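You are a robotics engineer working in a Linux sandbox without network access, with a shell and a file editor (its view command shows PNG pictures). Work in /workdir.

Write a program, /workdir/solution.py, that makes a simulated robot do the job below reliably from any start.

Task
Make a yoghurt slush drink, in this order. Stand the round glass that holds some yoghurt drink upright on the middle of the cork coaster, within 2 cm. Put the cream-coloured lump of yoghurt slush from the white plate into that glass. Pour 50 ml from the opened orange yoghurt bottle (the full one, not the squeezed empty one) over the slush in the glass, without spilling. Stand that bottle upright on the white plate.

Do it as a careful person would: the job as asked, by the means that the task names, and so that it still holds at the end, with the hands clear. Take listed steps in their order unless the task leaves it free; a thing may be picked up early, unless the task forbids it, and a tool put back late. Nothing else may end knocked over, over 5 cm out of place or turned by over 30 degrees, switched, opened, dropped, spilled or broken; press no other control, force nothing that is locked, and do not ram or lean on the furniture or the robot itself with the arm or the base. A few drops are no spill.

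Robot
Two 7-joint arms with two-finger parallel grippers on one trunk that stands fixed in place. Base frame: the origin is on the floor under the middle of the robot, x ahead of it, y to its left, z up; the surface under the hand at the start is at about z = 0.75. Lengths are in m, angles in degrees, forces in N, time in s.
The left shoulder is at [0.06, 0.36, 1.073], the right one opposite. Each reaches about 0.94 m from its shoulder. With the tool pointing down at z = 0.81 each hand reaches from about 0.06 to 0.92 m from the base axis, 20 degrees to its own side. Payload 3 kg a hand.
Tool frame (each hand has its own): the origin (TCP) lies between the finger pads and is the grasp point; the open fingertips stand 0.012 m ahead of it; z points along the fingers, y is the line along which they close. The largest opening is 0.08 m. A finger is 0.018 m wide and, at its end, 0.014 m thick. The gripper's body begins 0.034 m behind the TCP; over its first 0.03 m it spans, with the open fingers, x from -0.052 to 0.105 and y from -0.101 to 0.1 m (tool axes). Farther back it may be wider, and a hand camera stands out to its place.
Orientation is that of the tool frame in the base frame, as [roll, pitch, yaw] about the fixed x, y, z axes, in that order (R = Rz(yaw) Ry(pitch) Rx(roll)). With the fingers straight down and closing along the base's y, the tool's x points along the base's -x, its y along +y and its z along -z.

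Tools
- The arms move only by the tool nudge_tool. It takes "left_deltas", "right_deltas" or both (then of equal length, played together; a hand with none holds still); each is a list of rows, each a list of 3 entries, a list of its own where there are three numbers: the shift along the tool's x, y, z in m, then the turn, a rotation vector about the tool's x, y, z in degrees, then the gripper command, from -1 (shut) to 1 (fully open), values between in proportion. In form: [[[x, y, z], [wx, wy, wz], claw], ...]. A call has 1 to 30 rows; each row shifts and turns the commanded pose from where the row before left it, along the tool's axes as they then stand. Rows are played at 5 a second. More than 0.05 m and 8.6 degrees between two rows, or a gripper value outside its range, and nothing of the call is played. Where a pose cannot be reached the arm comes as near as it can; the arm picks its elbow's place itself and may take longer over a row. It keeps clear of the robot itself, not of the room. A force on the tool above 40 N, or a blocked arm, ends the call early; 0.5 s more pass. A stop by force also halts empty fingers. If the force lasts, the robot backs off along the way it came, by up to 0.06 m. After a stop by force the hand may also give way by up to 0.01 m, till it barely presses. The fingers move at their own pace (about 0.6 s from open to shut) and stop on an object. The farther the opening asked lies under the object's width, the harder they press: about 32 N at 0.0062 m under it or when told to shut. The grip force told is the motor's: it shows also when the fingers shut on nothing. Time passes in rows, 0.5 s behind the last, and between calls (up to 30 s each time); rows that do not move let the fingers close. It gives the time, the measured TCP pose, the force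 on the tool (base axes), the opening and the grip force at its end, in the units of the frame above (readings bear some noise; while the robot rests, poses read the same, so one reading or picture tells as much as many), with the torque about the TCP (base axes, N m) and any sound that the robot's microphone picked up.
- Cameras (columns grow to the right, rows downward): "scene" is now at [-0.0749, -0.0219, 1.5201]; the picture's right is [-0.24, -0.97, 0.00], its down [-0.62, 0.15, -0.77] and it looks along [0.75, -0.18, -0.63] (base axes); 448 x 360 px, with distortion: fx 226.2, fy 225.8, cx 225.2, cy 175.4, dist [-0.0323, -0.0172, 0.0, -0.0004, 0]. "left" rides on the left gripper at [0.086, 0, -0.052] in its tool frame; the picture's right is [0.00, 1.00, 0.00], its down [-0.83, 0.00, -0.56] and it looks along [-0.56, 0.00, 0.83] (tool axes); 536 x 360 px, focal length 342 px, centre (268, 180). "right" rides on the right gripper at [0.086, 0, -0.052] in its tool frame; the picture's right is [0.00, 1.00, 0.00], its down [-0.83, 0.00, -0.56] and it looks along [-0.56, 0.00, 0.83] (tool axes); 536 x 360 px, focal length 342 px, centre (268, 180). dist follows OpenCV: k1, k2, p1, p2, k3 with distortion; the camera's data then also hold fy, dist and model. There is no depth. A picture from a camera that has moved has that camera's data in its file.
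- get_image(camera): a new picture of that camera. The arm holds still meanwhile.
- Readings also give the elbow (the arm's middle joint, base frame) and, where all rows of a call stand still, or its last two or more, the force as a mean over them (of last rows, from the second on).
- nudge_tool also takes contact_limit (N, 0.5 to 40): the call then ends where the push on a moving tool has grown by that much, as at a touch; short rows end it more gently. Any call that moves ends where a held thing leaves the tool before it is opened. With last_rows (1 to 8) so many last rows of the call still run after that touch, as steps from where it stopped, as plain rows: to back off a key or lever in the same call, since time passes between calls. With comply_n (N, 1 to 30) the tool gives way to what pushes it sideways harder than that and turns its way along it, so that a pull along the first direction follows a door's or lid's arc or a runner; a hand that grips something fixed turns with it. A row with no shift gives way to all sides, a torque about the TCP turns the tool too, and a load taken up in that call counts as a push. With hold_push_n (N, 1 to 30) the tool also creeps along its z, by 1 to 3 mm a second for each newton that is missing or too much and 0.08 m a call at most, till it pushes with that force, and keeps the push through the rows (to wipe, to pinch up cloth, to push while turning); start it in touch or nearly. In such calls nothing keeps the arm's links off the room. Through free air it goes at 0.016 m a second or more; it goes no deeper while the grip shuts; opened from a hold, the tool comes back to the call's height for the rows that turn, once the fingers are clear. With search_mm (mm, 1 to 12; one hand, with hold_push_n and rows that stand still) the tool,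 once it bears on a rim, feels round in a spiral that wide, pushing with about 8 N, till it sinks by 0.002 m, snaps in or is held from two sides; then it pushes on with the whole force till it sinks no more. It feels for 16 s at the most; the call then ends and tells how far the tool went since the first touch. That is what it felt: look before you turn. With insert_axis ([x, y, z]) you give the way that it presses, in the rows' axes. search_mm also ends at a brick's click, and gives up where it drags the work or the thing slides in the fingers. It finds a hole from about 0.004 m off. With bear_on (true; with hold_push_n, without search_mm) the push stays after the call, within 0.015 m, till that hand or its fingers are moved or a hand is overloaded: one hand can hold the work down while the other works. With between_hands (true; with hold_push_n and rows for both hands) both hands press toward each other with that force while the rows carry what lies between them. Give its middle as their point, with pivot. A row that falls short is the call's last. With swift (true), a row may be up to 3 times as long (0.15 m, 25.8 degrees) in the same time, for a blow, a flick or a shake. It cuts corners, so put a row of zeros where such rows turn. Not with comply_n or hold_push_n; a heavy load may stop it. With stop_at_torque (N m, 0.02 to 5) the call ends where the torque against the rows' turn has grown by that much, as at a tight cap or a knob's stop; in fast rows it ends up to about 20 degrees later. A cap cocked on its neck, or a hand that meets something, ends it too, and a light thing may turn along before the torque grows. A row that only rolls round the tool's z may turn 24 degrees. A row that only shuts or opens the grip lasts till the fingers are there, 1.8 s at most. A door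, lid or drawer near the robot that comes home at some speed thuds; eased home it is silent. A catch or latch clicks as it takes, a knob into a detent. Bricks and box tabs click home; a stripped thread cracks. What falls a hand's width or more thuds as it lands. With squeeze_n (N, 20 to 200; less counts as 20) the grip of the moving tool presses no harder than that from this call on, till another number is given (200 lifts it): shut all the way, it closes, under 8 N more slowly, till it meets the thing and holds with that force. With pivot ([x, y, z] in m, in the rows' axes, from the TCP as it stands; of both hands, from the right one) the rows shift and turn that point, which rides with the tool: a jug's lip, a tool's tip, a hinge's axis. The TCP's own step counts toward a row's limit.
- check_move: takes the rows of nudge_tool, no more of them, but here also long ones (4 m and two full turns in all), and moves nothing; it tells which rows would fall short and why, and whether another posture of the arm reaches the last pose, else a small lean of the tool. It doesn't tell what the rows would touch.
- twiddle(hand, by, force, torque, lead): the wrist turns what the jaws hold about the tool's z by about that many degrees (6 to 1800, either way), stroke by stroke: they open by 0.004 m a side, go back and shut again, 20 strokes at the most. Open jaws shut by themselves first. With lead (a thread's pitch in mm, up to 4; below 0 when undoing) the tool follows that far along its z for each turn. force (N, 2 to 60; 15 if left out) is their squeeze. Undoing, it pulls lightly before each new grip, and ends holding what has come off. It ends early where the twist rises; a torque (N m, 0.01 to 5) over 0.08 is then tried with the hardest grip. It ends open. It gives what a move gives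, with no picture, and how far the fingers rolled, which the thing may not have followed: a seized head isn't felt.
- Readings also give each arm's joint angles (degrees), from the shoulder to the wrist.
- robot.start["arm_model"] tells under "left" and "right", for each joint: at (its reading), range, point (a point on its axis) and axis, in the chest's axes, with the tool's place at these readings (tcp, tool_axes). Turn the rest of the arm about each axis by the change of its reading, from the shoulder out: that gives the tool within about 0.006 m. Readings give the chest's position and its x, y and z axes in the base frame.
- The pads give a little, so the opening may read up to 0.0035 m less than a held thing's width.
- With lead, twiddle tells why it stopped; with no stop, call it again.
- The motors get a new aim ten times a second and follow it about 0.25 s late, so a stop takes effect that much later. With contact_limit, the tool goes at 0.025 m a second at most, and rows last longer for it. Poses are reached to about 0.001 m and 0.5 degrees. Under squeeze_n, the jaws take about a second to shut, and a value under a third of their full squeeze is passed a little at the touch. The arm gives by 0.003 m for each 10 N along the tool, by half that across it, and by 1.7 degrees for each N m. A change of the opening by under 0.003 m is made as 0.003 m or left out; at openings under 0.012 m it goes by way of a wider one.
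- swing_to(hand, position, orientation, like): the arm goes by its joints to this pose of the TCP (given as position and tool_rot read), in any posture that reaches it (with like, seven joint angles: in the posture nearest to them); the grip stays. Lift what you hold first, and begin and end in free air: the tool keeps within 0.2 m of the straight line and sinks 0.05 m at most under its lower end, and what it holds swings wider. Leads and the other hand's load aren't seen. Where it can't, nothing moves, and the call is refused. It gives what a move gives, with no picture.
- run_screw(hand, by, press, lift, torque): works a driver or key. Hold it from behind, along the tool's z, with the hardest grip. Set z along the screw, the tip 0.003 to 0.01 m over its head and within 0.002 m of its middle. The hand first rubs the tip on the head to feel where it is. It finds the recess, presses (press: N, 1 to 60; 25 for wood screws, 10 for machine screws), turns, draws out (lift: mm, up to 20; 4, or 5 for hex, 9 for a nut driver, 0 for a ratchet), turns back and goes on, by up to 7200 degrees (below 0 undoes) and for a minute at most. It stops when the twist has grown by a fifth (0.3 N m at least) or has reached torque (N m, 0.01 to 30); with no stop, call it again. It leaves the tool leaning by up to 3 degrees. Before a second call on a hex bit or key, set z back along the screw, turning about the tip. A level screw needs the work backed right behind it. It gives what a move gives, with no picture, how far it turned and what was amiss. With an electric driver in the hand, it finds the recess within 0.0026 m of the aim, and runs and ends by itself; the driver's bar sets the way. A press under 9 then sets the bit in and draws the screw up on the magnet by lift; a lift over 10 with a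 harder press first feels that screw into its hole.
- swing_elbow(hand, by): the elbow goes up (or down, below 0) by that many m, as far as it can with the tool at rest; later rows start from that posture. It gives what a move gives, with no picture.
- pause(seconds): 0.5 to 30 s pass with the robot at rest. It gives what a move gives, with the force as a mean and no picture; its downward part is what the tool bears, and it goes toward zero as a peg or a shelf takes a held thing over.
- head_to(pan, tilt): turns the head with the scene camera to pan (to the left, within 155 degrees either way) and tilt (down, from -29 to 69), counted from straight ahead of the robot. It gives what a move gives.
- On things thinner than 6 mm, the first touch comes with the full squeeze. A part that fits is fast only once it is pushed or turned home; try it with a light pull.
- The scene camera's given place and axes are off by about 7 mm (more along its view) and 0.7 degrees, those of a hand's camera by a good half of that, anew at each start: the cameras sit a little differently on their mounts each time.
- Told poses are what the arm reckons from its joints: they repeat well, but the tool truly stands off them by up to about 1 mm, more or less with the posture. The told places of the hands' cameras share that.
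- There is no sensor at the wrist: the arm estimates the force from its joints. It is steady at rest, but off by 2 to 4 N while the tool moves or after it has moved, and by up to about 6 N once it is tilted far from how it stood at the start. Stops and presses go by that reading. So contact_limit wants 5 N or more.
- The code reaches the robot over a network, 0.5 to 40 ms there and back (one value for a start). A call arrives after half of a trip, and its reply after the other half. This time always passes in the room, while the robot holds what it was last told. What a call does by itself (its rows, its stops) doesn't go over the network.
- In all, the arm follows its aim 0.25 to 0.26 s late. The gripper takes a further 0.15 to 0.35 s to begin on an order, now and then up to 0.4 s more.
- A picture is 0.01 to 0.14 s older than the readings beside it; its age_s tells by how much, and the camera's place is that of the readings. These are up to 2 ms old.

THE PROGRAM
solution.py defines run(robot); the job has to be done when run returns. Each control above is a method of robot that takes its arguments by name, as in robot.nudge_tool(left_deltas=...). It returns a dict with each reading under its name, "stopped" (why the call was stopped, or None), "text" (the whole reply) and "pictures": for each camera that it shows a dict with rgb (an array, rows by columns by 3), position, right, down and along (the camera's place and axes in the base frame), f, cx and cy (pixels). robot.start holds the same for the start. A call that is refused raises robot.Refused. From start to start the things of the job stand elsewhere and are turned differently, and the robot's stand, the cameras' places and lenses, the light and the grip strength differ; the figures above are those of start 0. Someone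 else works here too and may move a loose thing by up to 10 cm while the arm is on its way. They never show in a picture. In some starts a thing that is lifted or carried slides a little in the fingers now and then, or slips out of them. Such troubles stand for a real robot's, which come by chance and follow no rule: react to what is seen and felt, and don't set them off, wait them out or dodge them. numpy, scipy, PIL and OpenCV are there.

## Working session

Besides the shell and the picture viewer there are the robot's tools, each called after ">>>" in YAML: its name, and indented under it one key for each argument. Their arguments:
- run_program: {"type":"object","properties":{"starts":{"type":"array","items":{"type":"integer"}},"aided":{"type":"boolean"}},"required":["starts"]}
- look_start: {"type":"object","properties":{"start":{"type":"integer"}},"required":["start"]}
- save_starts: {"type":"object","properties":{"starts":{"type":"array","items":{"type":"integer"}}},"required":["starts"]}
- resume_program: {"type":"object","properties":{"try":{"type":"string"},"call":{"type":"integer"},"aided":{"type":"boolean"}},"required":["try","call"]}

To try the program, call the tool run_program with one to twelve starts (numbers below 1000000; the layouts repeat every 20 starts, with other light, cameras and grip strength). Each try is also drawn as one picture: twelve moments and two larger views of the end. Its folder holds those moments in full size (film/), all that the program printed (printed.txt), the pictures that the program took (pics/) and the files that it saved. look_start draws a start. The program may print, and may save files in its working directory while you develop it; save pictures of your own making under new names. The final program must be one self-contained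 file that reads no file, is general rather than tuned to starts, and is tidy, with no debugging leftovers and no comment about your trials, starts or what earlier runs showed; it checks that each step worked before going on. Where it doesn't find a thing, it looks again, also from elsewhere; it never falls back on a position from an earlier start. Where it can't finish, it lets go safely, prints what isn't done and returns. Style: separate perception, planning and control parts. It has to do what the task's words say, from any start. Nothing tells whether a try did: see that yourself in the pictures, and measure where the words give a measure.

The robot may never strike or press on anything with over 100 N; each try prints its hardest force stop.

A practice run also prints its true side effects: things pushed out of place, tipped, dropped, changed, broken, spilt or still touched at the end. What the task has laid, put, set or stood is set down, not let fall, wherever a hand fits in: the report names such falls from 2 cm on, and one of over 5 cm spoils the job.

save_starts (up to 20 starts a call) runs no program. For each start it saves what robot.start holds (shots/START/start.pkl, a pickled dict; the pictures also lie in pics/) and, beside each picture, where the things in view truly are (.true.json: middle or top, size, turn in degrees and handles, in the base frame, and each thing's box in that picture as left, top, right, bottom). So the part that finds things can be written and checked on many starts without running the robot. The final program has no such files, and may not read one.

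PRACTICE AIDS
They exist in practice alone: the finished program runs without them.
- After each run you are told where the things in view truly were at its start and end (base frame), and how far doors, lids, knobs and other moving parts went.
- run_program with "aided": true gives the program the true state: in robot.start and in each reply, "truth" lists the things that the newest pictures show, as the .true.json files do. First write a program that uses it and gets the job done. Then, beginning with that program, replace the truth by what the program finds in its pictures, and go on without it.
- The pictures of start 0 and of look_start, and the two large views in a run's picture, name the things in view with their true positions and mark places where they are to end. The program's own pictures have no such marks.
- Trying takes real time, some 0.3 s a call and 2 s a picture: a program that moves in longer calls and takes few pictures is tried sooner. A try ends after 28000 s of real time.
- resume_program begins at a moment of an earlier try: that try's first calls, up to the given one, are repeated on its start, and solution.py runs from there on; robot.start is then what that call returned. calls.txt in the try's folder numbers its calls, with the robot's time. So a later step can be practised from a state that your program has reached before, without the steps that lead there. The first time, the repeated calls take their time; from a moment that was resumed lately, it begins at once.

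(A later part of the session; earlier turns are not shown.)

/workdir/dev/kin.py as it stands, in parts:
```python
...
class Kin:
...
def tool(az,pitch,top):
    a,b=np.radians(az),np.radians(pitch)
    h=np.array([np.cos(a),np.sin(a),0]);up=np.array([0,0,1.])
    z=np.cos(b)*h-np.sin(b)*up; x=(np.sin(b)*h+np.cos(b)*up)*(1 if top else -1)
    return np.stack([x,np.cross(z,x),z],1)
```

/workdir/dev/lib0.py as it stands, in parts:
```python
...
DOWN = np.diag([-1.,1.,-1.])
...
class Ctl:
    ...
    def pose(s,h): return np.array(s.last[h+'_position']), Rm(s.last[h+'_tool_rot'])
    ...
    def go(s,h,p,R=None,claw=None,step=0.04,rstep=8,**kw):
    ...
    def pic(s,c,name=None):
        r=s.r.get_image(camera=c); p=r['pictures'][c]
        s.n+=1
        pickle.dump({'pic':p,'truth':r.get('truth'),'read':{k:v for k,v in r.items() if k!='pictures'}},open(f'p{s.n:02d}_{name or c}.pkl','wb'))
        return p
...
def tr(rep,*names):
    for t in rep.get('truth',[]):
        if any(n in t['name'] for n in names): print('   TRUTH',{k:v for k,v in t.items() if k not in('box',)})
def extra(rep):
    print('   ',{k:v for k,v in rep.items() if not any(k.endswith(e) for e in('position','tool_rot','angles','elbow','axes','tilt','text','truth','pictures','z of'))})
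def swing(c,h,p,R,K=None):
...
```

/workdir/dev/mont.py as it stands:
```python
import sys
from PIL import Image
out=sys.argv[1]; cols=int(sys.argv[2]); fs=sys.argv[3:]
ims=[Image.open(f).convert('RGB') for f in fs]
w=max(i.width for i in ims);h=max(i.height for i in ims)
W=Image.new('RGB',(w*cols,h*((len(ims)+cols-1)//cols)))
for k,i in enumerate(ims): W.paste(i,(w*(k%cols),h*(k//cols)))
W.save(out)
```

>>> run_program:
  starts: [0]
  aided: true

```text
start 0: the program ran to its end; ended at 45 s after 44 calls; force stops 0; side effects: none; picture: runs/003_start0/film.png
truly, at the start (base frame, m): round glass middle [0.852, -0.159, 0.796], turned -90.0 degrees; coaster middle [0.58, 0.002, 0.753], turned 48.0 degrees; lump of yoghurt slush middle [0.49, -0.23, 0.777], turned -90.0 degrees; opened yoghurt bottle middle [0.754, 0.256, 0.799], turned -10.0 degrees; side plate middle [0.49, -0.23, 0.76], turned -90.0 degrees; green ice cream ball middle [0.631, -0.388, 0.779], turned -50.0 degrees; blue ice cream ball middle [0.613, -0.42, 0.779], turned -10.0 degrees; green ice cream ball middle [0.668, -0.388, 0.779], turned -90.0 degrees; blue ice cream ball middle [0.63, -0.408, 0.767], turned 110.0 degrees; green ice cream ball middle [0.65, -0.395, 0.767], turned 70.0 degrees; small bowl middle [0.65, -0.42, 0.773], turned -90.0 degrees; green ice cream ball middle [0.628, -0.433, 0.767], turned 150.0 degrees; green ice cream ball middle [0.65, -0.42, 0.767], turned -90.0 degrees; blue ice cream ball middle [0.687, -0.421, 0.779], turned -130.0 degrees; mug middle [0.57, 0.245, 0.797], turned 110.0 degrees; green ice cream ball middle [0.671, -0.408, 0.767], turned 30.0 degrees
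truly, at the end (base frame, m): round glass middle [0.58, 0.004, 0.802], turned -90.0 degrees; coaster middle [0.58, 0.002, 0.753], turned 48.0 degrees; lump of yoghurt slush middle [0.583, 0.002, 0.783], turned -90.0 degrees; opened yoghurt bottle middle [0.754, 0.256, 0.799], turned -10.0 degrees; side plate middle [0.49, -0.23, 0.76], turned -90.0 degrees; mug middle [0.57, 0.245, 0.797], turned 110.0 degrees; crumpled foil lid middle [0.751, 0.082, 0.753], turned -38.0 degrees; tall glass middle [0.59, 0.35, 0.825], turned -90.0 degrees; foil lid of the white yoghurt bottle middle [0.879, -0.04, 0.846]; paper straw middle [0.572, 0.431, 0.858], turned -84.0 degrees; white yoghurt bottle middle [0.876, -0.041, 0.799], turned 110.0 degrees; paper straw middle [0.6, 0.457, 0.858], turned -14.0 degrees; pint glass middle [0.569, 0.461, 0.825], turned -90.0 degrees; foil lid of the dark blue yoghurt bottle middle [0.909, -0.098, 0.846]; paper straw middle [0.545, 0.48, 0.858], turned 145.0 degrees; paper straw middle [0.598, 0.471, 0.858], turned 15.0 degrees
, -0.29, -0.3], 'left_grip_width': 0.0802, 'left_grasp_force': 0.0, 'right_ft_force': [0.1, -2.3, 0.5], 'right_ft_torque': [0.17, -0.09, 0.03], 'right_grip_width': 0.0578, 'right_grasp_force': 16.6}
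go right [0.58  0.002 0.863] err [-0.6 -0.8  0.5] 0.51 F [-0.5, -1.2, 0.0] T [0.13, -0.06, 0.0] w 0.0578 t 42.1 [36.8, 30.2, -2.1, 108.5, 2.1, 41.6, 33.0] []
    {'stopped': None, 'time_s': 42.1, 'left_ft_force': [0.0, 1.4, 0.2], 'left_ft_torque': [-0.13, -0.29, -0.32], 'left_grip_width': 0.0802, 'left_grasp_force': 0.1, 'right_ft_force': [-0.5, -1.2, 0.0], 'right_ft_torque': [0.13, -0.06, 0.0], 'right_grip_width': 0.0578, 'right_grasp_force': 17.0}
   TRUTH {'name': 'round glass', 'centre': [0.58, 0.003, 0.802], 'size': [0.081, 0.08, 0.092], 'yaw': -90.0, 'tilt': 0, 'foot_top_z': [0.756, 0.848]}
   TRUTH {'name': 'lump of yoghurt slush', 'centre': [0.58, 0.001, 0.859], 'size': [0.059, 0.058, 0.042], 'yaw': -89.0, 'tilt': 1, 'foot_top_z': [0.837, 0.88]}
go right [0.5794 0.0012 0.8635] err [-0.1  0.   0.5] 0.14 F [-0.3, -0.6, 0.8] T [0.1, -0.13, -0.21] w 0.0798 t 43.4 [37.1, 30.0, -2.4, 108.8, 1.8, 41.1, 33.8] []
    {'stopped': None, 'time_s': 43.4, 'left_ft_force': [0.0, 1.4, 0.2], 'left_ft_torque': [-0.13, -0.27, -0.32], 'left_grip_width': 0.0802, 'left_grasp_force': 0.0, 'right_ft_force': [-0.3, -0.6, 0.8], 'right_ft_torque': [0.1, -0.13, -0.21], 'right_grip_width': 0.0798, 'right_grasp_force': 0.0}
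   TRUTH {'name': 'round glass', 'centre': [0.58, 0.004, 0.802], 'size': [0.081, 0.08, 0.092], 'yaw': -90.0, 'tilt': 0, 'foot_top_z': [0.756, 0.848]}
   TRUTH {'name': 'lump of yoghurt slush', 'centre': [0.582, 0.003, 0.782], 'size': [0.059, 0.058, 0.042], 'yaw': -90.0, 'tilt': 2, 'foot_top_z': [0.76, 0.804]}
go right [0.58  0.002 0.98 ] err [-0.3 -0.5 -0.9] 0.2 F [0.3, -0.5, -0.7] T [-0.04, -0.19, 0.12] w 0.0798 t 45.2 [37.0, 19.8, -2.4, 105.7, 1.0, 54.5, 34.4] []
    {'stopped': None, 'time_s': 45.2, 'left_ft_force': [0.3, 2.4, 0.1], 'left_ft_torque': [-0.22, -0.22, -0.24], 'left_grip_width': 0.0802, 'left_grasp_force': 0.1, 'right_ft_force': [0.3, -0.5, -0.7], 'right_ft_torque': [-0.04, -0.19, 0.12], 'right_grip_width': 0.0798, 'right_grasp_force': 0.0}
   TRUTH {'name': 'round glass', 'centre': [0.58, 0.004, 0.802], 'size': [0.081, 0.08, 0.092], 'yaw': -90.0, 'tilt': 0, 'foot_top_z': [0.756, 0.848]}
   TRUTH {'name': 'lump of yoghurt slush', 'centre': [0.583, 0.002, 0.783], 'size': [0.059, 0.058, 0.042], 'yaw': -90.0, 'tilt': 1, 'foot_top_z': [0.762, 0.804]}
```

```bash
cd /workdir/runs/003_start0; cut -c1-330 printed.txt | sed "s/'left_ft_force.*'right_ft_force'/RF/" | head -48; cat calls.txt | tail -3; ls pics/*.png | tr '\n' ' '; cd pics; python3 /workdir/dev/mont.py /workdir/pics/a.png 3 $(ls *.png | grep -v '^000' | sed -n '2p;3p;6p;8p;9p;10p;13p;14p;15p;18p;20p;21p')
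```

```text
go left [0.55 0.35 1.15] err [-0.3 -0.1  0.7] 0.14 F [1.7, 0.4, -1.2] T [-0.06, -0.01, 0.15] w 0.0802 t 1.9 [9.0, -12.7, -7.2, 120.8, -1.5, 71.8, 2.4] []
go right [ 0.8216 -0.1644  0.9241] err [-0.2  0.3  0.1] 0.36 F [0.2, -0.3, -0.8] T [-0.02, 0.02, 0.09] w 0.0802 t 4.4 [10.1, 43.5, 5.7, 81.4, -8.2, 37.7, 9.6] []
go right [ 0.852 -0.159  0.829] err [ 0.3 -0.4  0.1] 0.19 F [1.2, -0.6, 1.1] T [0.09, 0.07, 0.14] w 0.0802 t 6.3 [11.2, 59.2, 4.6, 67.9, -8.7, 35.1, 9.4] []
go right [ 0.852 -0.159  0.829] err [ 0.3 -0.2  0. ] 0.4 F [1.3, -1.4, 0.7] T [0.18, -0.03, 0.03] w 0.0714 t 7.6 [11.1, 59.2, 4.8, 67.9, -8.8, 35.1, 8.9] []
    {'stopped': None, 'time_s': 7.6, RF: [1.3, -1.4, 0.7], 'right_ft_torque': [0.18, -0.03, 0.03], 'right_grip_width': 0.0714, 'right_grasp_force': 22.7}
    {'stopped': None, 'time_s': 9.1, RF: [1.2, -1.3, 0.8], 'right_mean force': [1.29, -1.35, 0.83], 'right_ft_torque': [0.17, -0.02, 0.03], 'right_gri
go right [ 0.852 -0.159  0.854] err [0.  0.8 0. ] 0.19 F [-0.4, -0.7, -1.2] T [0.11, -0.24, -0.02] w 0.0714 t 10.4 [11.2, 56.5, 4.8, 69.0, -8.6, 36.8, 9.4] []
    {'stopped': None, 'time_s': 10.4, RF: [-0.4, -0.7, -1.2], 'right_ft_torque': [0.11, -0.24, -0.02], 'right_grip_width': 0.0714, 'right_grasp_force': 23.3}
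    {'stopped': None, 'time_s': 12.0, RF: [-0.3, -0.7, -1.1], 'right_mean force': [-0.46, -0.74, -1.15], 'right_ft_torque': [0.1, -0.22, -0.01], 'ri
go right [0.58  0.002 0.855] err [-0.8 -1.6  1.2] 0.46 F [1.7, -0.8, -0.8] T [0.02, 0.19, -0.09] w 0.0714 t 15.7 [38.6, 27.6, -4.3, 120.4, -18.0, 16.5, 41.5] []
STOPPED stopped in row 9 (right hand): the force on the tool changed by as much as was asked; the commanded pose now lies on the row's line, as far along as the tool got
go right [0.58  0.002 0.831] err [0.2 1.4 4.1] 0.27 F [1.6, -1.7, -0.1] T [0.18, 0.02, 0.09] w 0.0714 t 18.2 [39.9, 30.7, -5.7, 119.4, -19.1, 14.3, 43.1] []
    {'stopped': "stopped in row 9 (right hand): the force on the tool changed by as much as was asked; the commanded pose now lies on the row's line, as far along as the tool got", 'time_s': 18.2, 'left_ft_force': [0.4, 0.4, -1.4], 'left_ft_torque': [0.05, -0.06, -0.1], 'left_grip_width': 0.0802, 'left_grasp_force': 0.0, 'right_
   TRUTH {'name': 'round glass', 'centre': [0.58, 0.003, 0.802], 'size': [0.081, 0.08, 0.092], 'yaw': -90.0, 'tilt': 0, 'foot_top_z': [0.756, 0.849]}
go right [0.5802 0.0034 0.8351] err [ 0.  -1.  -0.1] 0.3 F [1.4, -1.1, -0.2] T [0.02, 0.19, 0.11] w 0.0802 t 19.4 [40.2, 30.6, -6.1, 119.5, -19.1, 14.3, 43.7] []
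go right [ 0.5498 -0.002   0.9302] err [-0.1  0.9 -0.2] 0.32 F [0.7, -0.6, 0.0] T [0.02, -0.08, -0.03] w 0.0802 t 20.5 [40.5, 15.6, -4.1, 125.8, -17.4, 23.8, 42.0] []
   TRUTH {'name': 'round glass', 'centre': [0.58, 0.003, 0.802], 'size': [0.081, 0.08, 0.092], 'yaw': -90.0, 'tilt': 0, 'foot_top_z': [0.756, 0.848]}
   TRUTH {'name': 'coaster', 'centre': [0.58, 0.002, 0.753], 'size': [0.1, 0.1, 0.006], 'yaw': 48.0, 'tilt': 0, 'foot_top_z': [0.75, 0.756]}
go right [ 0.49  -0.23   0.937] err [1.2 0.1 0.1] 0.51 F [1.3, 0.5, 0.1] T [0.12, 0.02, -0.09] w 0.0802 t 22.3 [25.4, -4.3, -8.8, 146.0, -0.7, 38.1, 16.7] []
like [ 19.  -9.  13. 148.  79.  17. -95.] 26.462847971291097
swing left [0.5002, 0.1217, 0.9997] [19.8, -8.9, 11.7, 147.5, 78.6, 16.8, -95.3] None 25.3
go left [0.51  0.102 0.86 ] err [0.  0.5 0.6] 0.28 F [-1.6, 1.5, 0.2] T [-0.13, -0.51, 0.04] w 0.0802 t 26.6 [22.4, 15.3, 9.7, 135.3, 121.7, 14.8, -142.3] []
go right [ 0.49  -0.23   0.782] err [ 0.5 -0.6  0. ] 0.1 F [-1.0, -0.6, 0.2] T [0.04, -0.24, -0.09] w 0.0802 t 28.8 [22.9, 20.4, -4.9, 145.4, 6.7, 14.3, 11.8] []
go right [ 0.49  -0.23   0.782] err [ 0.7 -0.3  0. ] 0.1 F [0.3, -0.7, -0.2] T [0.0, 0.0, 0.0] w 0.0638 t 30.0 [23.0, 20.4, -4.9, 145.4, 6.7, 14.3, 11.8] []
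    {'stopped': None, 'time_s': 30.0, RF: [0.3, -0.7, -0.2], 'right_ft_torque': [0.0, 0.0, 0.0], 'right_grip_width': 0.0638, 'right_grasp_force': 0.1}
go right [ 0.49  -0.23   0.782] err [-0.4 -0.4 -0.1] 0.1 F [0.5, -1.4, -0.1] T [0.12, -0.12, 0.13] w 0.0612 t 31.2 [23.0, 20.3, -4.9, 145.6, 6.8, 14.2, 11.9] []
    {'stopped': None, 'time_s': 31.2, RF: [0.5, -1.4, -0.1], 'right_ft_torque': [0.12, -0.12, 0.13], 'right_grip_width': 0.0612, 'right_grasp_force': 0.0}
go right [ 0.49  -0.23   0.782] err [-0.2  0.5  0.1] 0.54 F [-0.1, -2.0, 0.2] T [0.26, -0.29, -0.12] w 0.0585 t 32.5 [23.2, 20.4, -5.1, 145.1, 6.6, 15.2, 12.1] []
    {'stopped': None, 'time_s': 32.5, RF: [-0.1, -2.0, 0.2], 'right_ft_torque': [0.26, -0.29, -0.12], 'right_grip_width': 0.0585, 'right_grasp_force': 2.0}
go right [ 0.49  -0.23   0.782] err [ 0.5 -0.6  0.2] 0.3 F [-0.9, -0.3, 1.2] T [-0.06, -0.25, 0.04] w 0.0578 t 33.7 [22.7, 20.4, -4.6, 145.5, 7.0, 14.1, 11.6] []
    {'stopped': None, 'time_s': 33.7, RF: [-0.9, -0.3, 1.2], 'right_ft_torque': [-0.06, -0.25, 0.04], 'right_grip_width': 0.0578, 'right_grasp_force': 17.1}
   TRUTH {'name': 'lump of yoghurt slush', 'centre': [0.491, -0.23, 0.777], 'size': [0.059, 0.058, 0.042], 'yaw': -90.0, 'tilt': 0, 'foot_top_z': [0.756, 0.798]}
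go right [ 0.49  -0.23   0.902] err [-0.7  0.7 -0.2] 0.37 F [-0.1, 0.3, -0.8] T [0.03, -0.18, -0.02] w 0.0578 t 35.8 [24.9, 0.4, -7.9, 147.2, -0.5, 32.4, 17.5] []
    {'stopped': None, 'time_s': 35.8, RF: [-0.1, 0.3, -0.8], 'right_ft_torque': [0.03, -0.18, -0.02], 'right_grip_width': 0.0578, 'right_grasp_force': 17.3}
   TRUTH {'name': 'lump of yoghurt slush', 'centre': [0.489, -0.229, 0.897], 'size': [0.059, 0.058, 0.042], 'yaw': -90.0, 'tilt': 0, 'foot_top_z': [0.876, 0.918]}
go right [0.58  0.002 0.9  ] err [0.7 0.7 0. ] 0.14 F [0.1, -2.3, 0.5] T [0.17, -0.09, 0.03] w 0.0578 t 39.0 [37.4, 26.6, -2.7, 108.1, 1.6, 45.2, 34.0] []
    {'stopped': None, 'time_s': 39.0, RF: [0.1, -2.3, 0.5], 'right_ft_torque': [0.17, -0.09, 0.03], 'right_grip_width': 0.0578, 'right_grasp_force': 16.6}
go right [0.58  0.002 0.863] err [-0.6 -0.8  0.5] 0.51 F [-0.5, -1.2, 0.0] T [0.13, -0.06, 0.0] w 0.0578 t 42.1 [36.8, 30.2, -2.1, 108.5, 2.1, 41.6, 33.0] []
    {'stopped': None, 'time_s': 42.1, RF: [-0.5, -1.2, 0.0], 'right_ft_torque': [0.13, -0.06, 0.0], 'right_grip_width': 0.0578, 'right_grasp_force': 17.0}
   TRUTH {'name': 'round glass', 'centre': [0.58, 0.003, 0.802], 'size': [0.081, 0.08, 0.092], 'yaw': -90.0, 'tilt': 0, 'foot_top_z': [0.756, 0.848]}
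   TRUTH {'name': 'lump of yoghurt slush', 'centre': [0.58, 0.001, 0.859], 'size': [0.059, 0.058, 0.042], 'yaw': -89.0, 'tilt': 1, 'foot_top_z': [0.837, 0.88]}
go right [0.5794 0.0012 0.8635] err [-0.1  0.   0.5] 0.14 F [-0.3, -0.6, 0.8] T [0.1, -0.13, -0.21] w 0.0798 t 43.4 [37.1, 30.0, -2.4, 108.8, 1.8, 41.1, 33.8] []
    {'stopped': None, 'time_s': 43.4, RF: [-0.3, -0.6, 0.8], 'right_ft_torque': [0.1, -0.13, -0.21], 'right_grip_width': 0.0798, 'right_grasp_force': 0.0}
   TRUTH {'name': 'round glass', 'centre': [0.58, 0.004, 0.802], 'size': [0.081, 0.08, 0.092], 'yaw': -90.0, 'tilt': 0, 'foot_top_z': [0.756, 0.848]}
   TRUTH {'name': 'lump of yoghurt slush', 'centre': [0.582, 0.003, 0.782], 'size': [0.059, 0.058, 0.042], 'yaw': -90.0, 'tilt': 2, 'foot_top_z': [0.76, 0.804]}
go right [0.58  0.002 0.98 ] err [-0.3 -0.5 -0.9] 0.2 F [0.3, -0.5, -0.7] T [-0.04, -0.19, 0.12] w 0.0798 t 45.2 [37.0, 19.8, -2.4, 105.7, 1.0, 54.5, 34.4] []
    {'stopped': None, 'time_s': 45.2, RF: [0.3, -0.5, -0.7], 'right_ft_torque': [-0.04, -0.19, 0.12], 'right_grip_width': 0.0798, 'right_grasp_force': 0.0}
   TRUTH {'name': 'round glass', 'centre': [0.58, 0.004, 0.802], 'size': [0.081, 0.08, 0.092], 'yaw': -90.0, 'tilt': 0, 'foot_top_z': [0.756, 0.848]}
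42 45.2 s get_image
43 45.2 s get_image
44 45.2 s get_image
pics/000_left.png pics/000_right.png pics/000_scene.png pics/003_right.png pics/006_right.png pics/010_right.png pics/014_right.png pics/019_right.png pics/024_left.png pics/026_right.png pics/032_right.png pics/034_right.png pics/035_right.png pics/038_right.png pics/039_left.png pics/041_right.png pics/042_left.png pics/043_left.png pics/045_left.png pics/046_left.png pics/049_right.png pics/050_left.png pics/051_left.png 
```

View /workdir/pics/a.png

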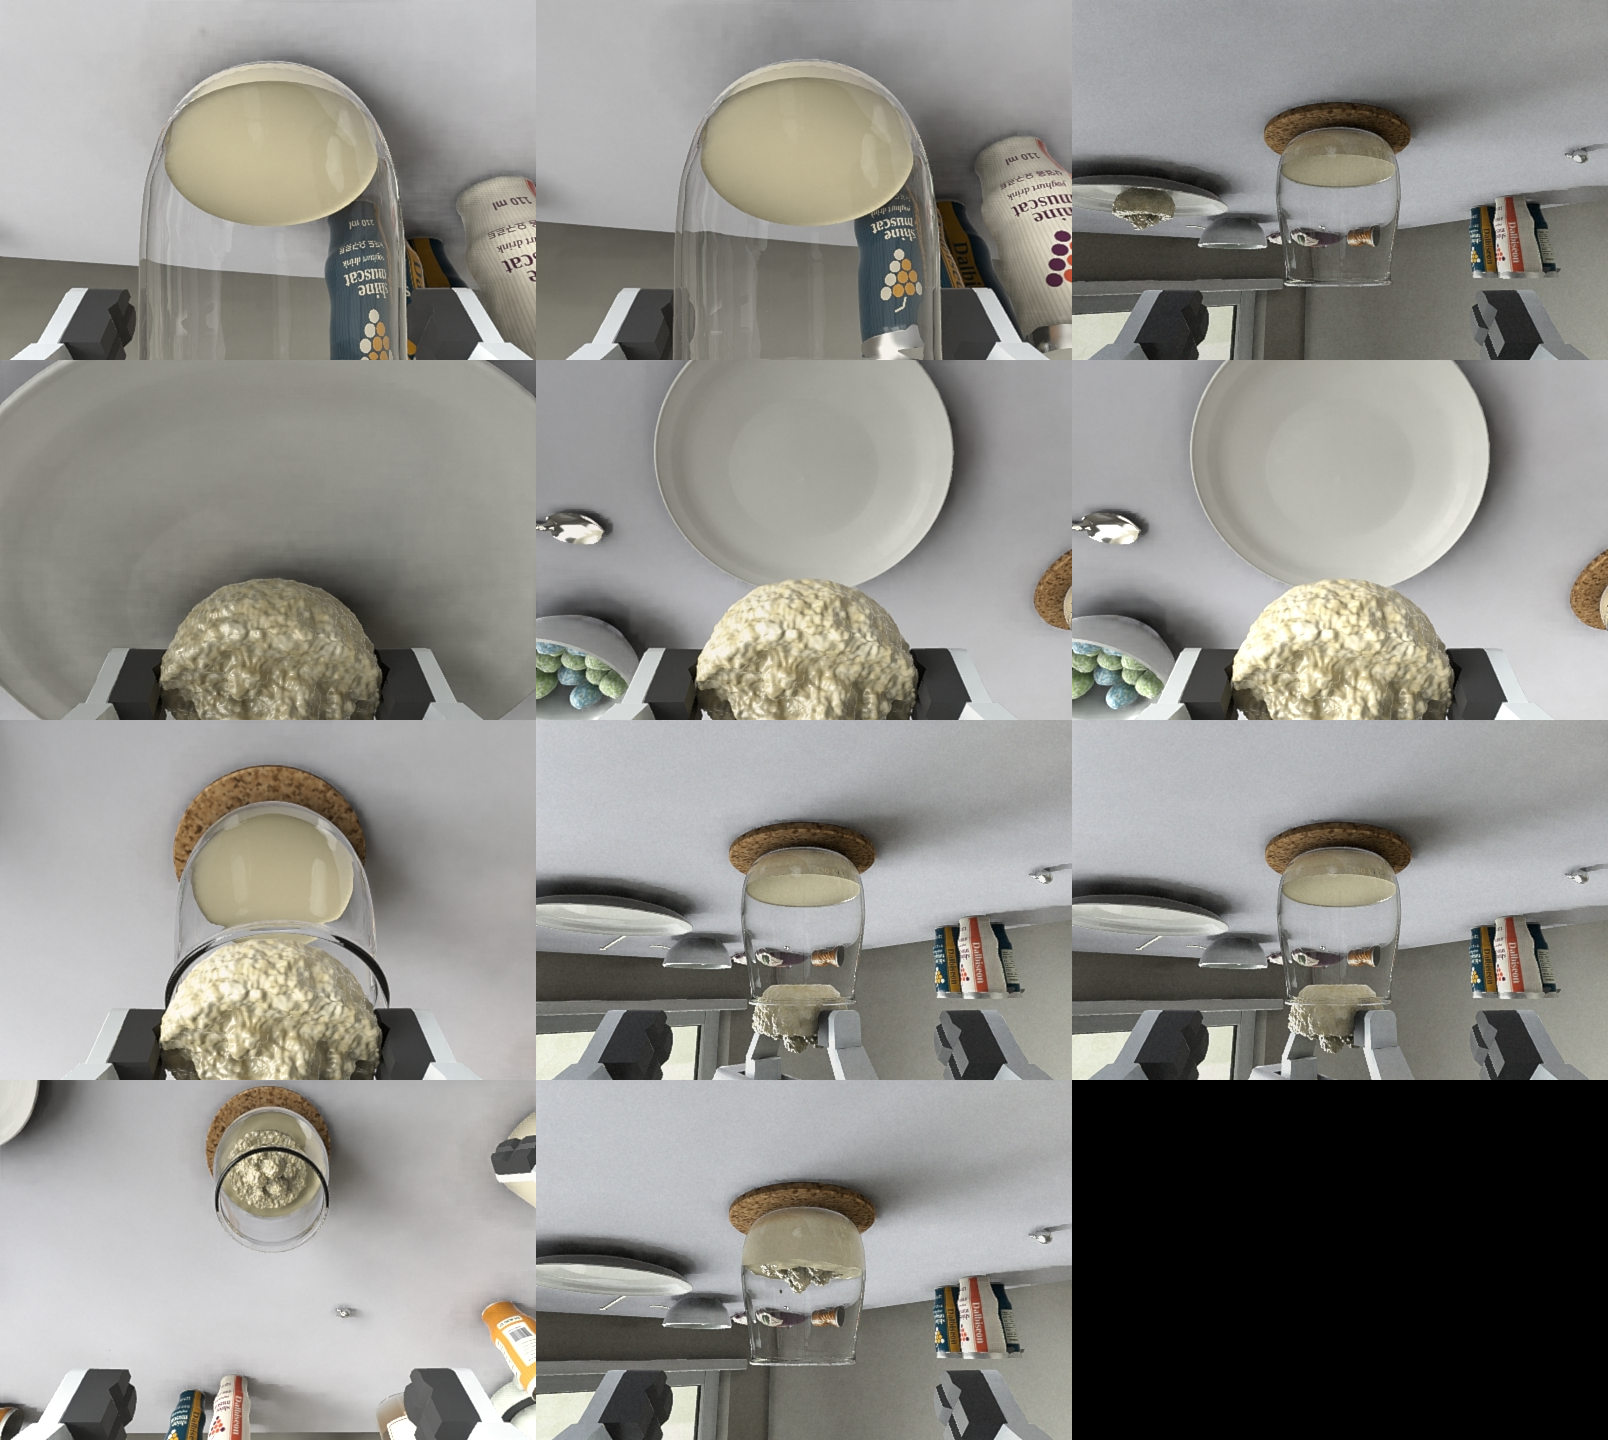

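```bash
cd /workdir; cat >> dev/lib0.py <<'E'
def lip_pose(g,az,alpha,th,h=0.019,zrim=0.848):
    a=np.radians(az);t=np.radians(th); f=np.array([np.cos(a),np.sin(a),0]);up=np.array([0,0,1.])
    u=np.sin(t)*f+np.cos(t)*up; v=np.cos(t)*f-np.sin(t)*up
    inset=0.018
    lip=np.array([g[0],g[1],0])-(0.034-inset)*f+up*(zrim+0.006+inset/np.tan(np.radians(max(th,20))))
    return lip-0.023*v-h*u, tool(az,alpha+th,1)
E
cat dev/lib0.py dev/kin.py > solution.py; cat >> solution.py <<'E'
def run(robot):
    c=Ctl(robot); print(list(robot.start))
    st=robot.start
    KL=Kin(st,'left'); KR=Kin(st,'right')
    b=np.array([0.754,0.256,0.799]); g=np.array([0.58,0.004,0.802])
    c.go('right',[0.5,-0.3,1.05],DOWN)
    c.go('left',c.pose('left')[0]+[0,0,0.2])
    al=40
    R=tool(50,al,1); z=R[:,2]; bp=np.array([b[0],b[1],0.828])
    swing(c,'left',bp-0.1*z+[0,0,0.1],R,KL); c.pic('left')
    c.go('left',bp-0.07*z,R); c.pic('left')
    c.go('left',bp,R,step=0.015); c.pic('left')
    extra(c.go('left',bp,R,claw=-1,squeeze_n=20)); extra(robot.pause(seconds=1)); c.pic('left')
    c.go('left',bp+[0,0,0.1],R,step=0.015); c.pic('left'); tr(robot.get_image(camera='left'),'opened');extra(robot.pause(seconds=1))
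    az=30
    p,R=lip_pose(g,az,al,0)
    c.go('left',p+[0,0,0.06],R,step=0.02,rstep=4)
    swing(c,'right',[g[0]-0.03,g[1]-0.17,1.0],tool(80,55,0),KR)
    c.go('right',[g[0]-0.03,g[1]-0.17,0.865],tool(80,55,0)); c.pic('right','obs')
    p,R=lip_pose(g,az,al,20)
    c.go('left',p+[0,0,0.03],R,step=0.02,rstep=4)
    for th in range(24,82,4):
        p,R=lip_pose(g,az,al,th)
        c.go('left',p,R,step=0.01,rstep=1); c.pic('left',f'L{th}a')
        extra(robot.pause(seconds=2)); c.pic('right',f'R{th}')
        tr(c.last,'opened')
    p,R=lip_pose(g,az,al,30)
    c.go('left',p,R,step=0.01,rstep=4)
    p,R=lip_pose(g,az,al,0)
    c.go('left',p+[0,0,0.06],R,step=0.02,rstep=4); c.pic('left');c.pic('right')
E
```

```text
(no output)
```

>>> resume_program:
  try: "runs/003_start0"
  call: 44
  aided: true

```text
start 0: the program crashed; ended at 66 s after 17 calls; force stops 0; side effects: yoghurt open is still touched; picture: runs/004_start0/film.png
truly, at the start (base frame, m): round glass middle [0.852, -0.159, 0.796], turned -90.0 degrees; coaster middle [0.58, 0.002, 0.753], turned 48.0 degrees; lump of yoghurt slush middle [0.49, -0.23, 0.777], turned -90.0 degrees; opened yoghurt bottle middle [0.754, 0.256, 0.799], turned -10.0 degrees; side plate middle [0.49, -0.23, 0.76], turned -90.0 degrees; green ice cream ball middle [0.631, -0.388, 0.779], turned -50.0 degrees; blue ice cream ball middle [0.613, -0.42, 0.779], turned -10.0 degrees; green ice cream ball middle [0.668, -0.388, 0.779], turned -90.0 degrees; blue ice cream ball middle [0.63, -0.408, 0.767], turned 110.0 degrees; green ice cream ball middle [0.65, -0.395, 0.767], turned 70.0 degrees; small bowl middle [0.65, -0.42, 0.773], turned -90.0 degrees; green ice cream ball middle [0.628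, -0.433, 0.767], turned 150.0 degrees; green ice cream ball middle [0.65, -0.42, 0.767], turned -90.0 degrees; blue ice cream ball middle [0.687, -0.421, 0.779], turned -130.0 degrees; mug middle [0.57, 0.245, 0.797], turned 110.0 degrees; green ice cream ball middle [0.671, -0.408, 0.767], turned 30.0 degrees
truly, at the end (base frame, m): round glass middle [0.58, 0.004, 0.802], turned -90.0 degrees; coaster middle [0.58, 0.002, 0.753], turned 48.0 degrees; opened yoghurt bottle middle [0.546, -0.015, 0.914], turned -30.0 degrees; side plate middle [0.49, -0.23, 0.76], turned -90.0 degrees; mug middle [0.57, 0.245, 0.797], turned 110.0 degrees; green ice cream ball middle [0.631, -0.388, 0.779], turned -50.0 degrees; blue ice cream ball middle [0.613, -0.42, 0.779], turned -10.0 degrees; blue ice cream ball middle [0.63, -0.408, 0.767], turned 110.0 degrees; green ice cream ball middle [0.668, -0.388, 0.779], turned -90.0 degrees; green ice cream ball middle [0.65, -0.395, 0.767], turned 70.0 degrees; green ice cream ball middle [0.628, -0.433, 0.767], turned 150.0 degrees; small bowl middle [0.65, -0.42, 0.773], turned -90.0 degrees; green ice cream ball middle [0.65, -0.42, 0.767], turned -90.0 degrees; green ice cream ball middle [0.671, -0.408, 0.767], turned 30.0 degrees; bar spoon middle [0.525, -0.51, 0.754], turned 88.0 degrees; blue ice cream ball middle [0.687, -0.421, 0.779], turned -130.0 degrees
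truly, parts that move: syrup pump slides from 0 (shut) to 13 (open) mm: -0 at the start, -0 to -0 on the way, -0 at the end; cold key of the frother slides from 0 (shut) to 2 (open) mm: -0 at the start, -0 to -0 on the way, -0 at the end; hot key of the frother slides from 0 (shut) to 2 (open) mm: -0 at the start, -0 to -0 on the way, -0 at the end
, -73.8, 41.8, -53.6] []
    {'stopped': None, 'time_s': 56.9, 'left_ft_force': [1.5, 1.7, -2.6], 'left_ft_torque': [-0.05, -0.28, 0.32], 'left_grip_width': 0.0502, 'left_grasp_force': 0.1, 'right_ft_force': [0.3, -1.7, -0.6], 'right_ft_torque': [0.23, -0.06, 0.02], 'right_grip_width': 0.0798, 'right_grasp_force': 0.0}
    {'stopped': None, 'time_s': 58.4, 'left_ft_force': [0.9, 1.8, -2.5], 'left_mean force': [0.93, 1.82, -2.4], 'left_ft_torque': [-0.07, -0.34, 0.25], 'left_grip_width': 0.0429, 'left_grasp_force': 17.8, 'right_ft_force': [0.3, -1.7, -0.5], 'right_mean force': [0.29, -1.68, -0.57], 'right_ft_torque': [0.22, -0.07, 0.01], 'right_grip_width': 0.0798, 'right_grasp_force': 0.0}
go left [0.754 0.256 0.928] err [-0.1  0.6 -0.6] 0.22 F [1.2, 3.2, -3.1] T [-0.24, -0.12, 0.06] w 0.0429 t 60.3 [20.1, 31.8, -5.2, 102.3, -67.9, 45.9, -63.6] []
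   TRUTH {'name': 'opened yoghurt bottle', 'centre': [0.754, 0.257, 0.897], 'size': [0.046, 0.046, 0.097], 'yaw': -9.0, 'tilt': 1, 'foot_top_z': [0.848, 0.946]}
    {'stopped': None, 'time_s': 61.9, 'left_ft_force': [0.9, 2.9, -3.0], 'left_mean force': [0.88, 2.88, -2.94], 'left_ft_torque': [-0.29, -0.11, 0.03], 'left_grip_width': 0.0429, 'left_grasp_force': 17.9, 'right_ft_force': [0.3, -1.9, -0.6], 'right_mean force': [0.16, -1.78, -0.65], 'right_ft_torque': [0.24, -0.04, 0.06], 'right_grip_width': 0.0798, 'right_grasp_force': 0.0}
go left [ 0.5462 -0.0155  0.9445] err [-0.5  0.1  0. ] 0.23 F [1.6, 2.3, -1.9] T [-0.14, -0.11, 0.29] w 0.0429 t 66.0 [39.9, 20.2, 8.6, 116.9, -69.4, 56.6, -54.1] []
like [   8.   -2.    8.  137.   52.   41. -103.] 37.452601612278926
Traceback (most recent call last):
  File "solution.py", line 115, in run
    swing(c,'right',[g[0]-0.03,g[1]-0.17,1.0],tool(80,55,0),KR)
    ~~~~~^^^^^^^^^^^^^^^^^^^^^^^^^^^^^^^^^^^^^^^^^^^^^^^^^^^^^^
  File "solution.py", line 49, in swing
    c.last=c.r.swing_to(hand=h,position=list(map(float,p)),orientation=rpy(R),**kw)
           ~~~~~~~~~~~~^^^^^^^^^^^^^^^^^^^^^^^^^^^^^^^^^^^^^^^^^^^^^^^^^^^^^^^^^^^^
Refused: it found no way there; nothing moved
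```

```bash
cd /workdir; tail -5 runs/004_start0/calls.txt; cat dev/lib0.py dev/kin.py > solution.py; cat >> solution.py <<'E'
def run(robot):
    c=Ctl(robot); st=robot.start; c.claw['left']=-1
    KL=Kin(st,'left'); KR=Kin(st,'right')
    g=np.array([0.58,0.004,0.802]); al=40; az=30
    swing(c,'right',[g[0]+0.02,g[1]-0.24,0.95],tool(95,55,0),KR)
    c.go('right',[g[0]+0.02,g[1]-0.18,0.865],tool(95,55,0)); c.pic('right','obs')
    p,R=lip_pose(g,az,al,20)
    c.go('left',p+[0,0,0.03],R,step=0.02,rstep=4)
    for th in range(24,82,4):
        p,R=lip_pose(g,az,al,th)
        c.go('left',p,R,step=0.01,rstep=1); c.pic('left',f'L{th}a')
        extra(robot.pause(seconds=2)); c.pic('right',f'R{th}')
        tr(robot.get_image(camera='scene'),'opened') if th%16==0 else 0
    p,R=lip_pose(g,az,al,30)
    c.go('left',p,R,step=0.01,rstep=4)
    p,R=lip_pose(g,az,al,0)
    c.go('left',p+[0,0,0.06],R,step=0.02,rstep=4); c.pic('left');c.pic('right')
E
```

```text
56 60.3 s nudge_tool
57 60.3 s get_image
58 60.4 s get_image
59 61.9 s pause
60 66.0 s nudge_tool
```

>>> resume_program:
  try: "runs/004_start0"
  call: 60
  aided: true

```text
start 0: the program ran to its end; ended at 139 s after 72 calls; force stops 0; side effects: yoghurt open is still touched; picture: runs/005_start0/film.png
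truly, at the start (base frame, m): round glass middle [0.852, -0.159, 0.796], turned -90.0 degrees; coaster middle [0.58, 0.002, 0.753], turned 48.0 degrees; lump of yoghurt slush middle [0.49, -0.23, 0.777], turned -90.0 degrees; opened yoghurt bottle middle [0.754, 0.256, 0.799], turned -10.0 degrees; side plate middle [0.49, -0.23, 0.76], turned -90.0 degrees; green ice cream ball middle [0.631, -0.388, 0.779], turned -50.0 degrees; blue ice cream ball middle [0.613, -0.42, 0.779], turned -10.0 degrees; green ice cream ball middle [0.668, -0.388, 0.779], turned -90.0 degrees; blue ice cream ball middle [0.63, -0.408, 0.767], turned 110.0 degrees; green ice cream ball middle [0.65, -0.395, 0.767], turned 70.0 degrees; small bowl middle [0.65, -0.42, 0.773], turned -90.0 degrees; green ice cream ball middle [0.628, -0.433, 0.767], turned 150.0 degrees; green ice cream ball middle [0.65, -0.42, 0.767], turned -90.0 degrees; blue ice cream ball middle [0.687, -0.421, 0.779], turned -130.0 degrees; mug middle [0.57, 0.245, 0.797], turned 110.0 degrees; green ice cream ball middle [0.671, -0.408, 0.767], turned 30.0 degrees
truly, at the end (base frame, m): round glass middle [0.58, 0.004, 0.802], turned -90.0 degrees; coaster middle [0.58, 0.002, 0.753], turned 48.0 degrees; lump of yoghurt slush middle [0.583, 0.009, 0.802], turned -118.0 degrees; opened yoghurt bottle middle [0.547, -0.016, 0.915], turned -28.0 degrees; side plate middle [0.49, -0.23, 0.76], turned -90.0 degrees; small bowl middle [0.65, -0.42, 0.773], turned -90.0 degrees; mug middle [0.57, 0.245, 0.797], turned 110.0 degrees; crumpled foil lid middle [0.751, 0.082, 0.753], turned -38.0 degrees; white yoghurt bottle middle [0.876, -0.041, 0.799], turned 110.0 degrees; foil lid of the dark blue yoghurt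 bottle middle [0.909, -0.098, 0.846]; dark blue yoghurt bottle middle [0.906, -0.098, 0.799], turned 99.0 degrees; bar spoon middle [0.525, -0.51, 0.754], turned 88.0 degrees; foil lid of the frosted yoghurt bottle middle [0.939, -0.051, 0.846]; teaspoon middle [0.66, -0.535, 0.757], turned 6.0 degrees; tall glass middle [0.59, 0.35, 0.825], turned -90.0 degrees
truly, parts that move: syrup pump slides from 0 (shut) to 13 (open) mm: -0 at the start, -0 to -0 on the way, -0 at the end
d': None, 'time_s': 121.1, 'left_ft_force': [-0.4, 0.0, -0.7], 'left_mean force': [-0.41, -0.02, -0.72], 'left_ft_torque': [0.1, 0.01, -0.11], 'left_grip_width': 0.0426, 'left_grasp_force': 17.4, 'right_ft_force': [-0.5, -1.9, 0.5], 'right_mean force': [-0.58, -1.74, 0.51], 'right_ft_torque': [0.11, -0.09, -0.05], 'right_grip_width': 0.0798, 'right_grasp_force': 0.0}
go left [ 0.5443 -0.0166  0.8759] err [ 0.5  0.8 -0.1] 0.62 F [1.4, 2.2, -1.3] T [-0.06, 0.15, -0.03] w 0.0426 t 122.4 [1.6, 36.3, 35.3, 105.0, -1.3, 54.3, -116.2] []
    {'stopped': None, 'time_s': 125.0, 'left_ft_force': [1.5, 2.1, -1.3], 'left_mean force': [1.5, 2.19, -1.36], 'left_ft_torque': [-0.05, 0.15, -0.03], 'left_grip_width': 0.0426, 'left_grasp_force': 16.9, 'right_ft_force': [-0.7, -1.8, 0.6], 'right_mean force': [-0.71, -1.94, 0.57], 'right_ft_torque': [0.13, -0.1, -0.12], 'right_grip_width': 0.0798, 'right_grasp_force': 0.2}
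go left [ 0.5454 -0.016   0.8762] err [ 0.2 -0.5  0.4] 0.14 F [0.3, 1.1, -1.0] T [0.2, 0.06, 0.02] w 0.0426 t 126.5 [-0.1, 38.4, 36.7, 102.6, 1.4, 57.6, -118.4] []
    {'stopped': None, 'time_s': 129.0, 'left_ft_force': [0.1, 1.5, -0.8], 'left_mean force': [0.13, 1.41, -0.81], 'left_ft_torque': [0.17, 0.05, 0.04], 'left_grip_width': 0.0426, 'left_grasp_force': 17.5, 'right_ft_force': [-0.7, -1.8, 0.0], 'right_mean force': [-0.68, -1.88, 0.11], 'right_ft_torque': [0.12, -0.07, 0.04], 'right_grip_width': 0.0798, 'right_grasp_force': 0.1}
go left [ 0.5465 -0.0154  0.8765] err [-0.5 -0.1 -0.3] 0.4 F [1.4, -0.8, -0.9] T [0.25, 0.26, -0.29] w 0.0426 t 130.4 [-1.7, 40.3, 37.7, 100.9, 3.8, 60.2, -120.1] []
    {'stopped': None, 'time_s': 132.9, 'left_ft_force': [1.3, -0.8, -1.0], 'left_mean force': [1.39, -0.77, -1.0], 'left_ft_torque': [0.23, 0.28, -0.29], 'left_grip_width': 0.0426, 'left_grasp_force': 17.3, 'right_ft_force': [-0.8, -1.6, 0.5], 'right_mean force': [-0.71, -1.62, 0.48], 'right_ft_torque': [0.02, -0.05, -0.15], 'right_grip_width': 0.0798, 'right_grasp_force': 0.1}
   TRUTH {'name': 'opened yoghurt bottle', 'centre': [0.521, -0.03, 0.871], 'size': [0.046, 0.046, 0.097], 'yaw': -54.0, 'tilt': 80, 'foot_top_z': [0.831, 0.91]}
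go left [ 0.5407 -0.0187  0.8802] err [ 0.   0.7 -0.7] 0.2 F [2.3, 3.1, -1.6] T [-0.42, 0.03, -0.01] w 0.0426 t 136.1 [26.0, 25.3, 15.6, 116.4, -42.0, 39.7, -77.4] []
go left [ 0.5462 -0.0155  0.9445] err [ 0.3 -0.5  0.5] 0.4 F [2.0, 2.1, -1.2] T [-0.24, -0.15, 0.16] w 0.0422 t 138.8 [39.9, 20.4, 8.7, 116.7, -69.4, 56.8, -53.6] []
```

```bash
cd /workdir/runs/005_start0; cat > /workdir/dev/pk.py <<'E'
import sys,pickle,glob,numpy as np,cv2
from PIL import Image
out=sys.argv[1]; cols=int(sys.argv[2]); x0,y0,x1,y1,sc=map(float,sys.argv[3].split(','))
ims=[]
for f in sys.argv[4:]:
    im=pickle.load(open(f,'rb'))['pic']['rgb'][int(y0):int(y1),int(x0):int(x1)]
    im=cv2.resize(im,None,fx=sc,fy=sc,interpolation=cv2.INTER_CUBIC if sc>1 else cv2.INTER_AREA).copy()
    cv2.putText(im,f.split('/')[-1][:-4],(2,12),0,0.45,(255,0,0),1); ims.append(im)
while len(ims)%cols: ims.append(ims[0]*0)
Image.fromarray(np.vstack([np.hstack(ims[i:i+cols]) for i in range(0,len(ims),cols)])).save(out)
E
python3 /workdir/dev/pk.py /workdir/pics/a.png 8 170,60,370,360,1 p01* p*_R*.pkl; python3 /workdir/dev/pk.py /workdir/pics/b.png 5 0,0,536,360,0.56 ../004_start0/p0[2-5]* p*_L{32,40,48,52,56,60,64,68,72,80}a.pkl p32*
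```

```text
(no output)
```

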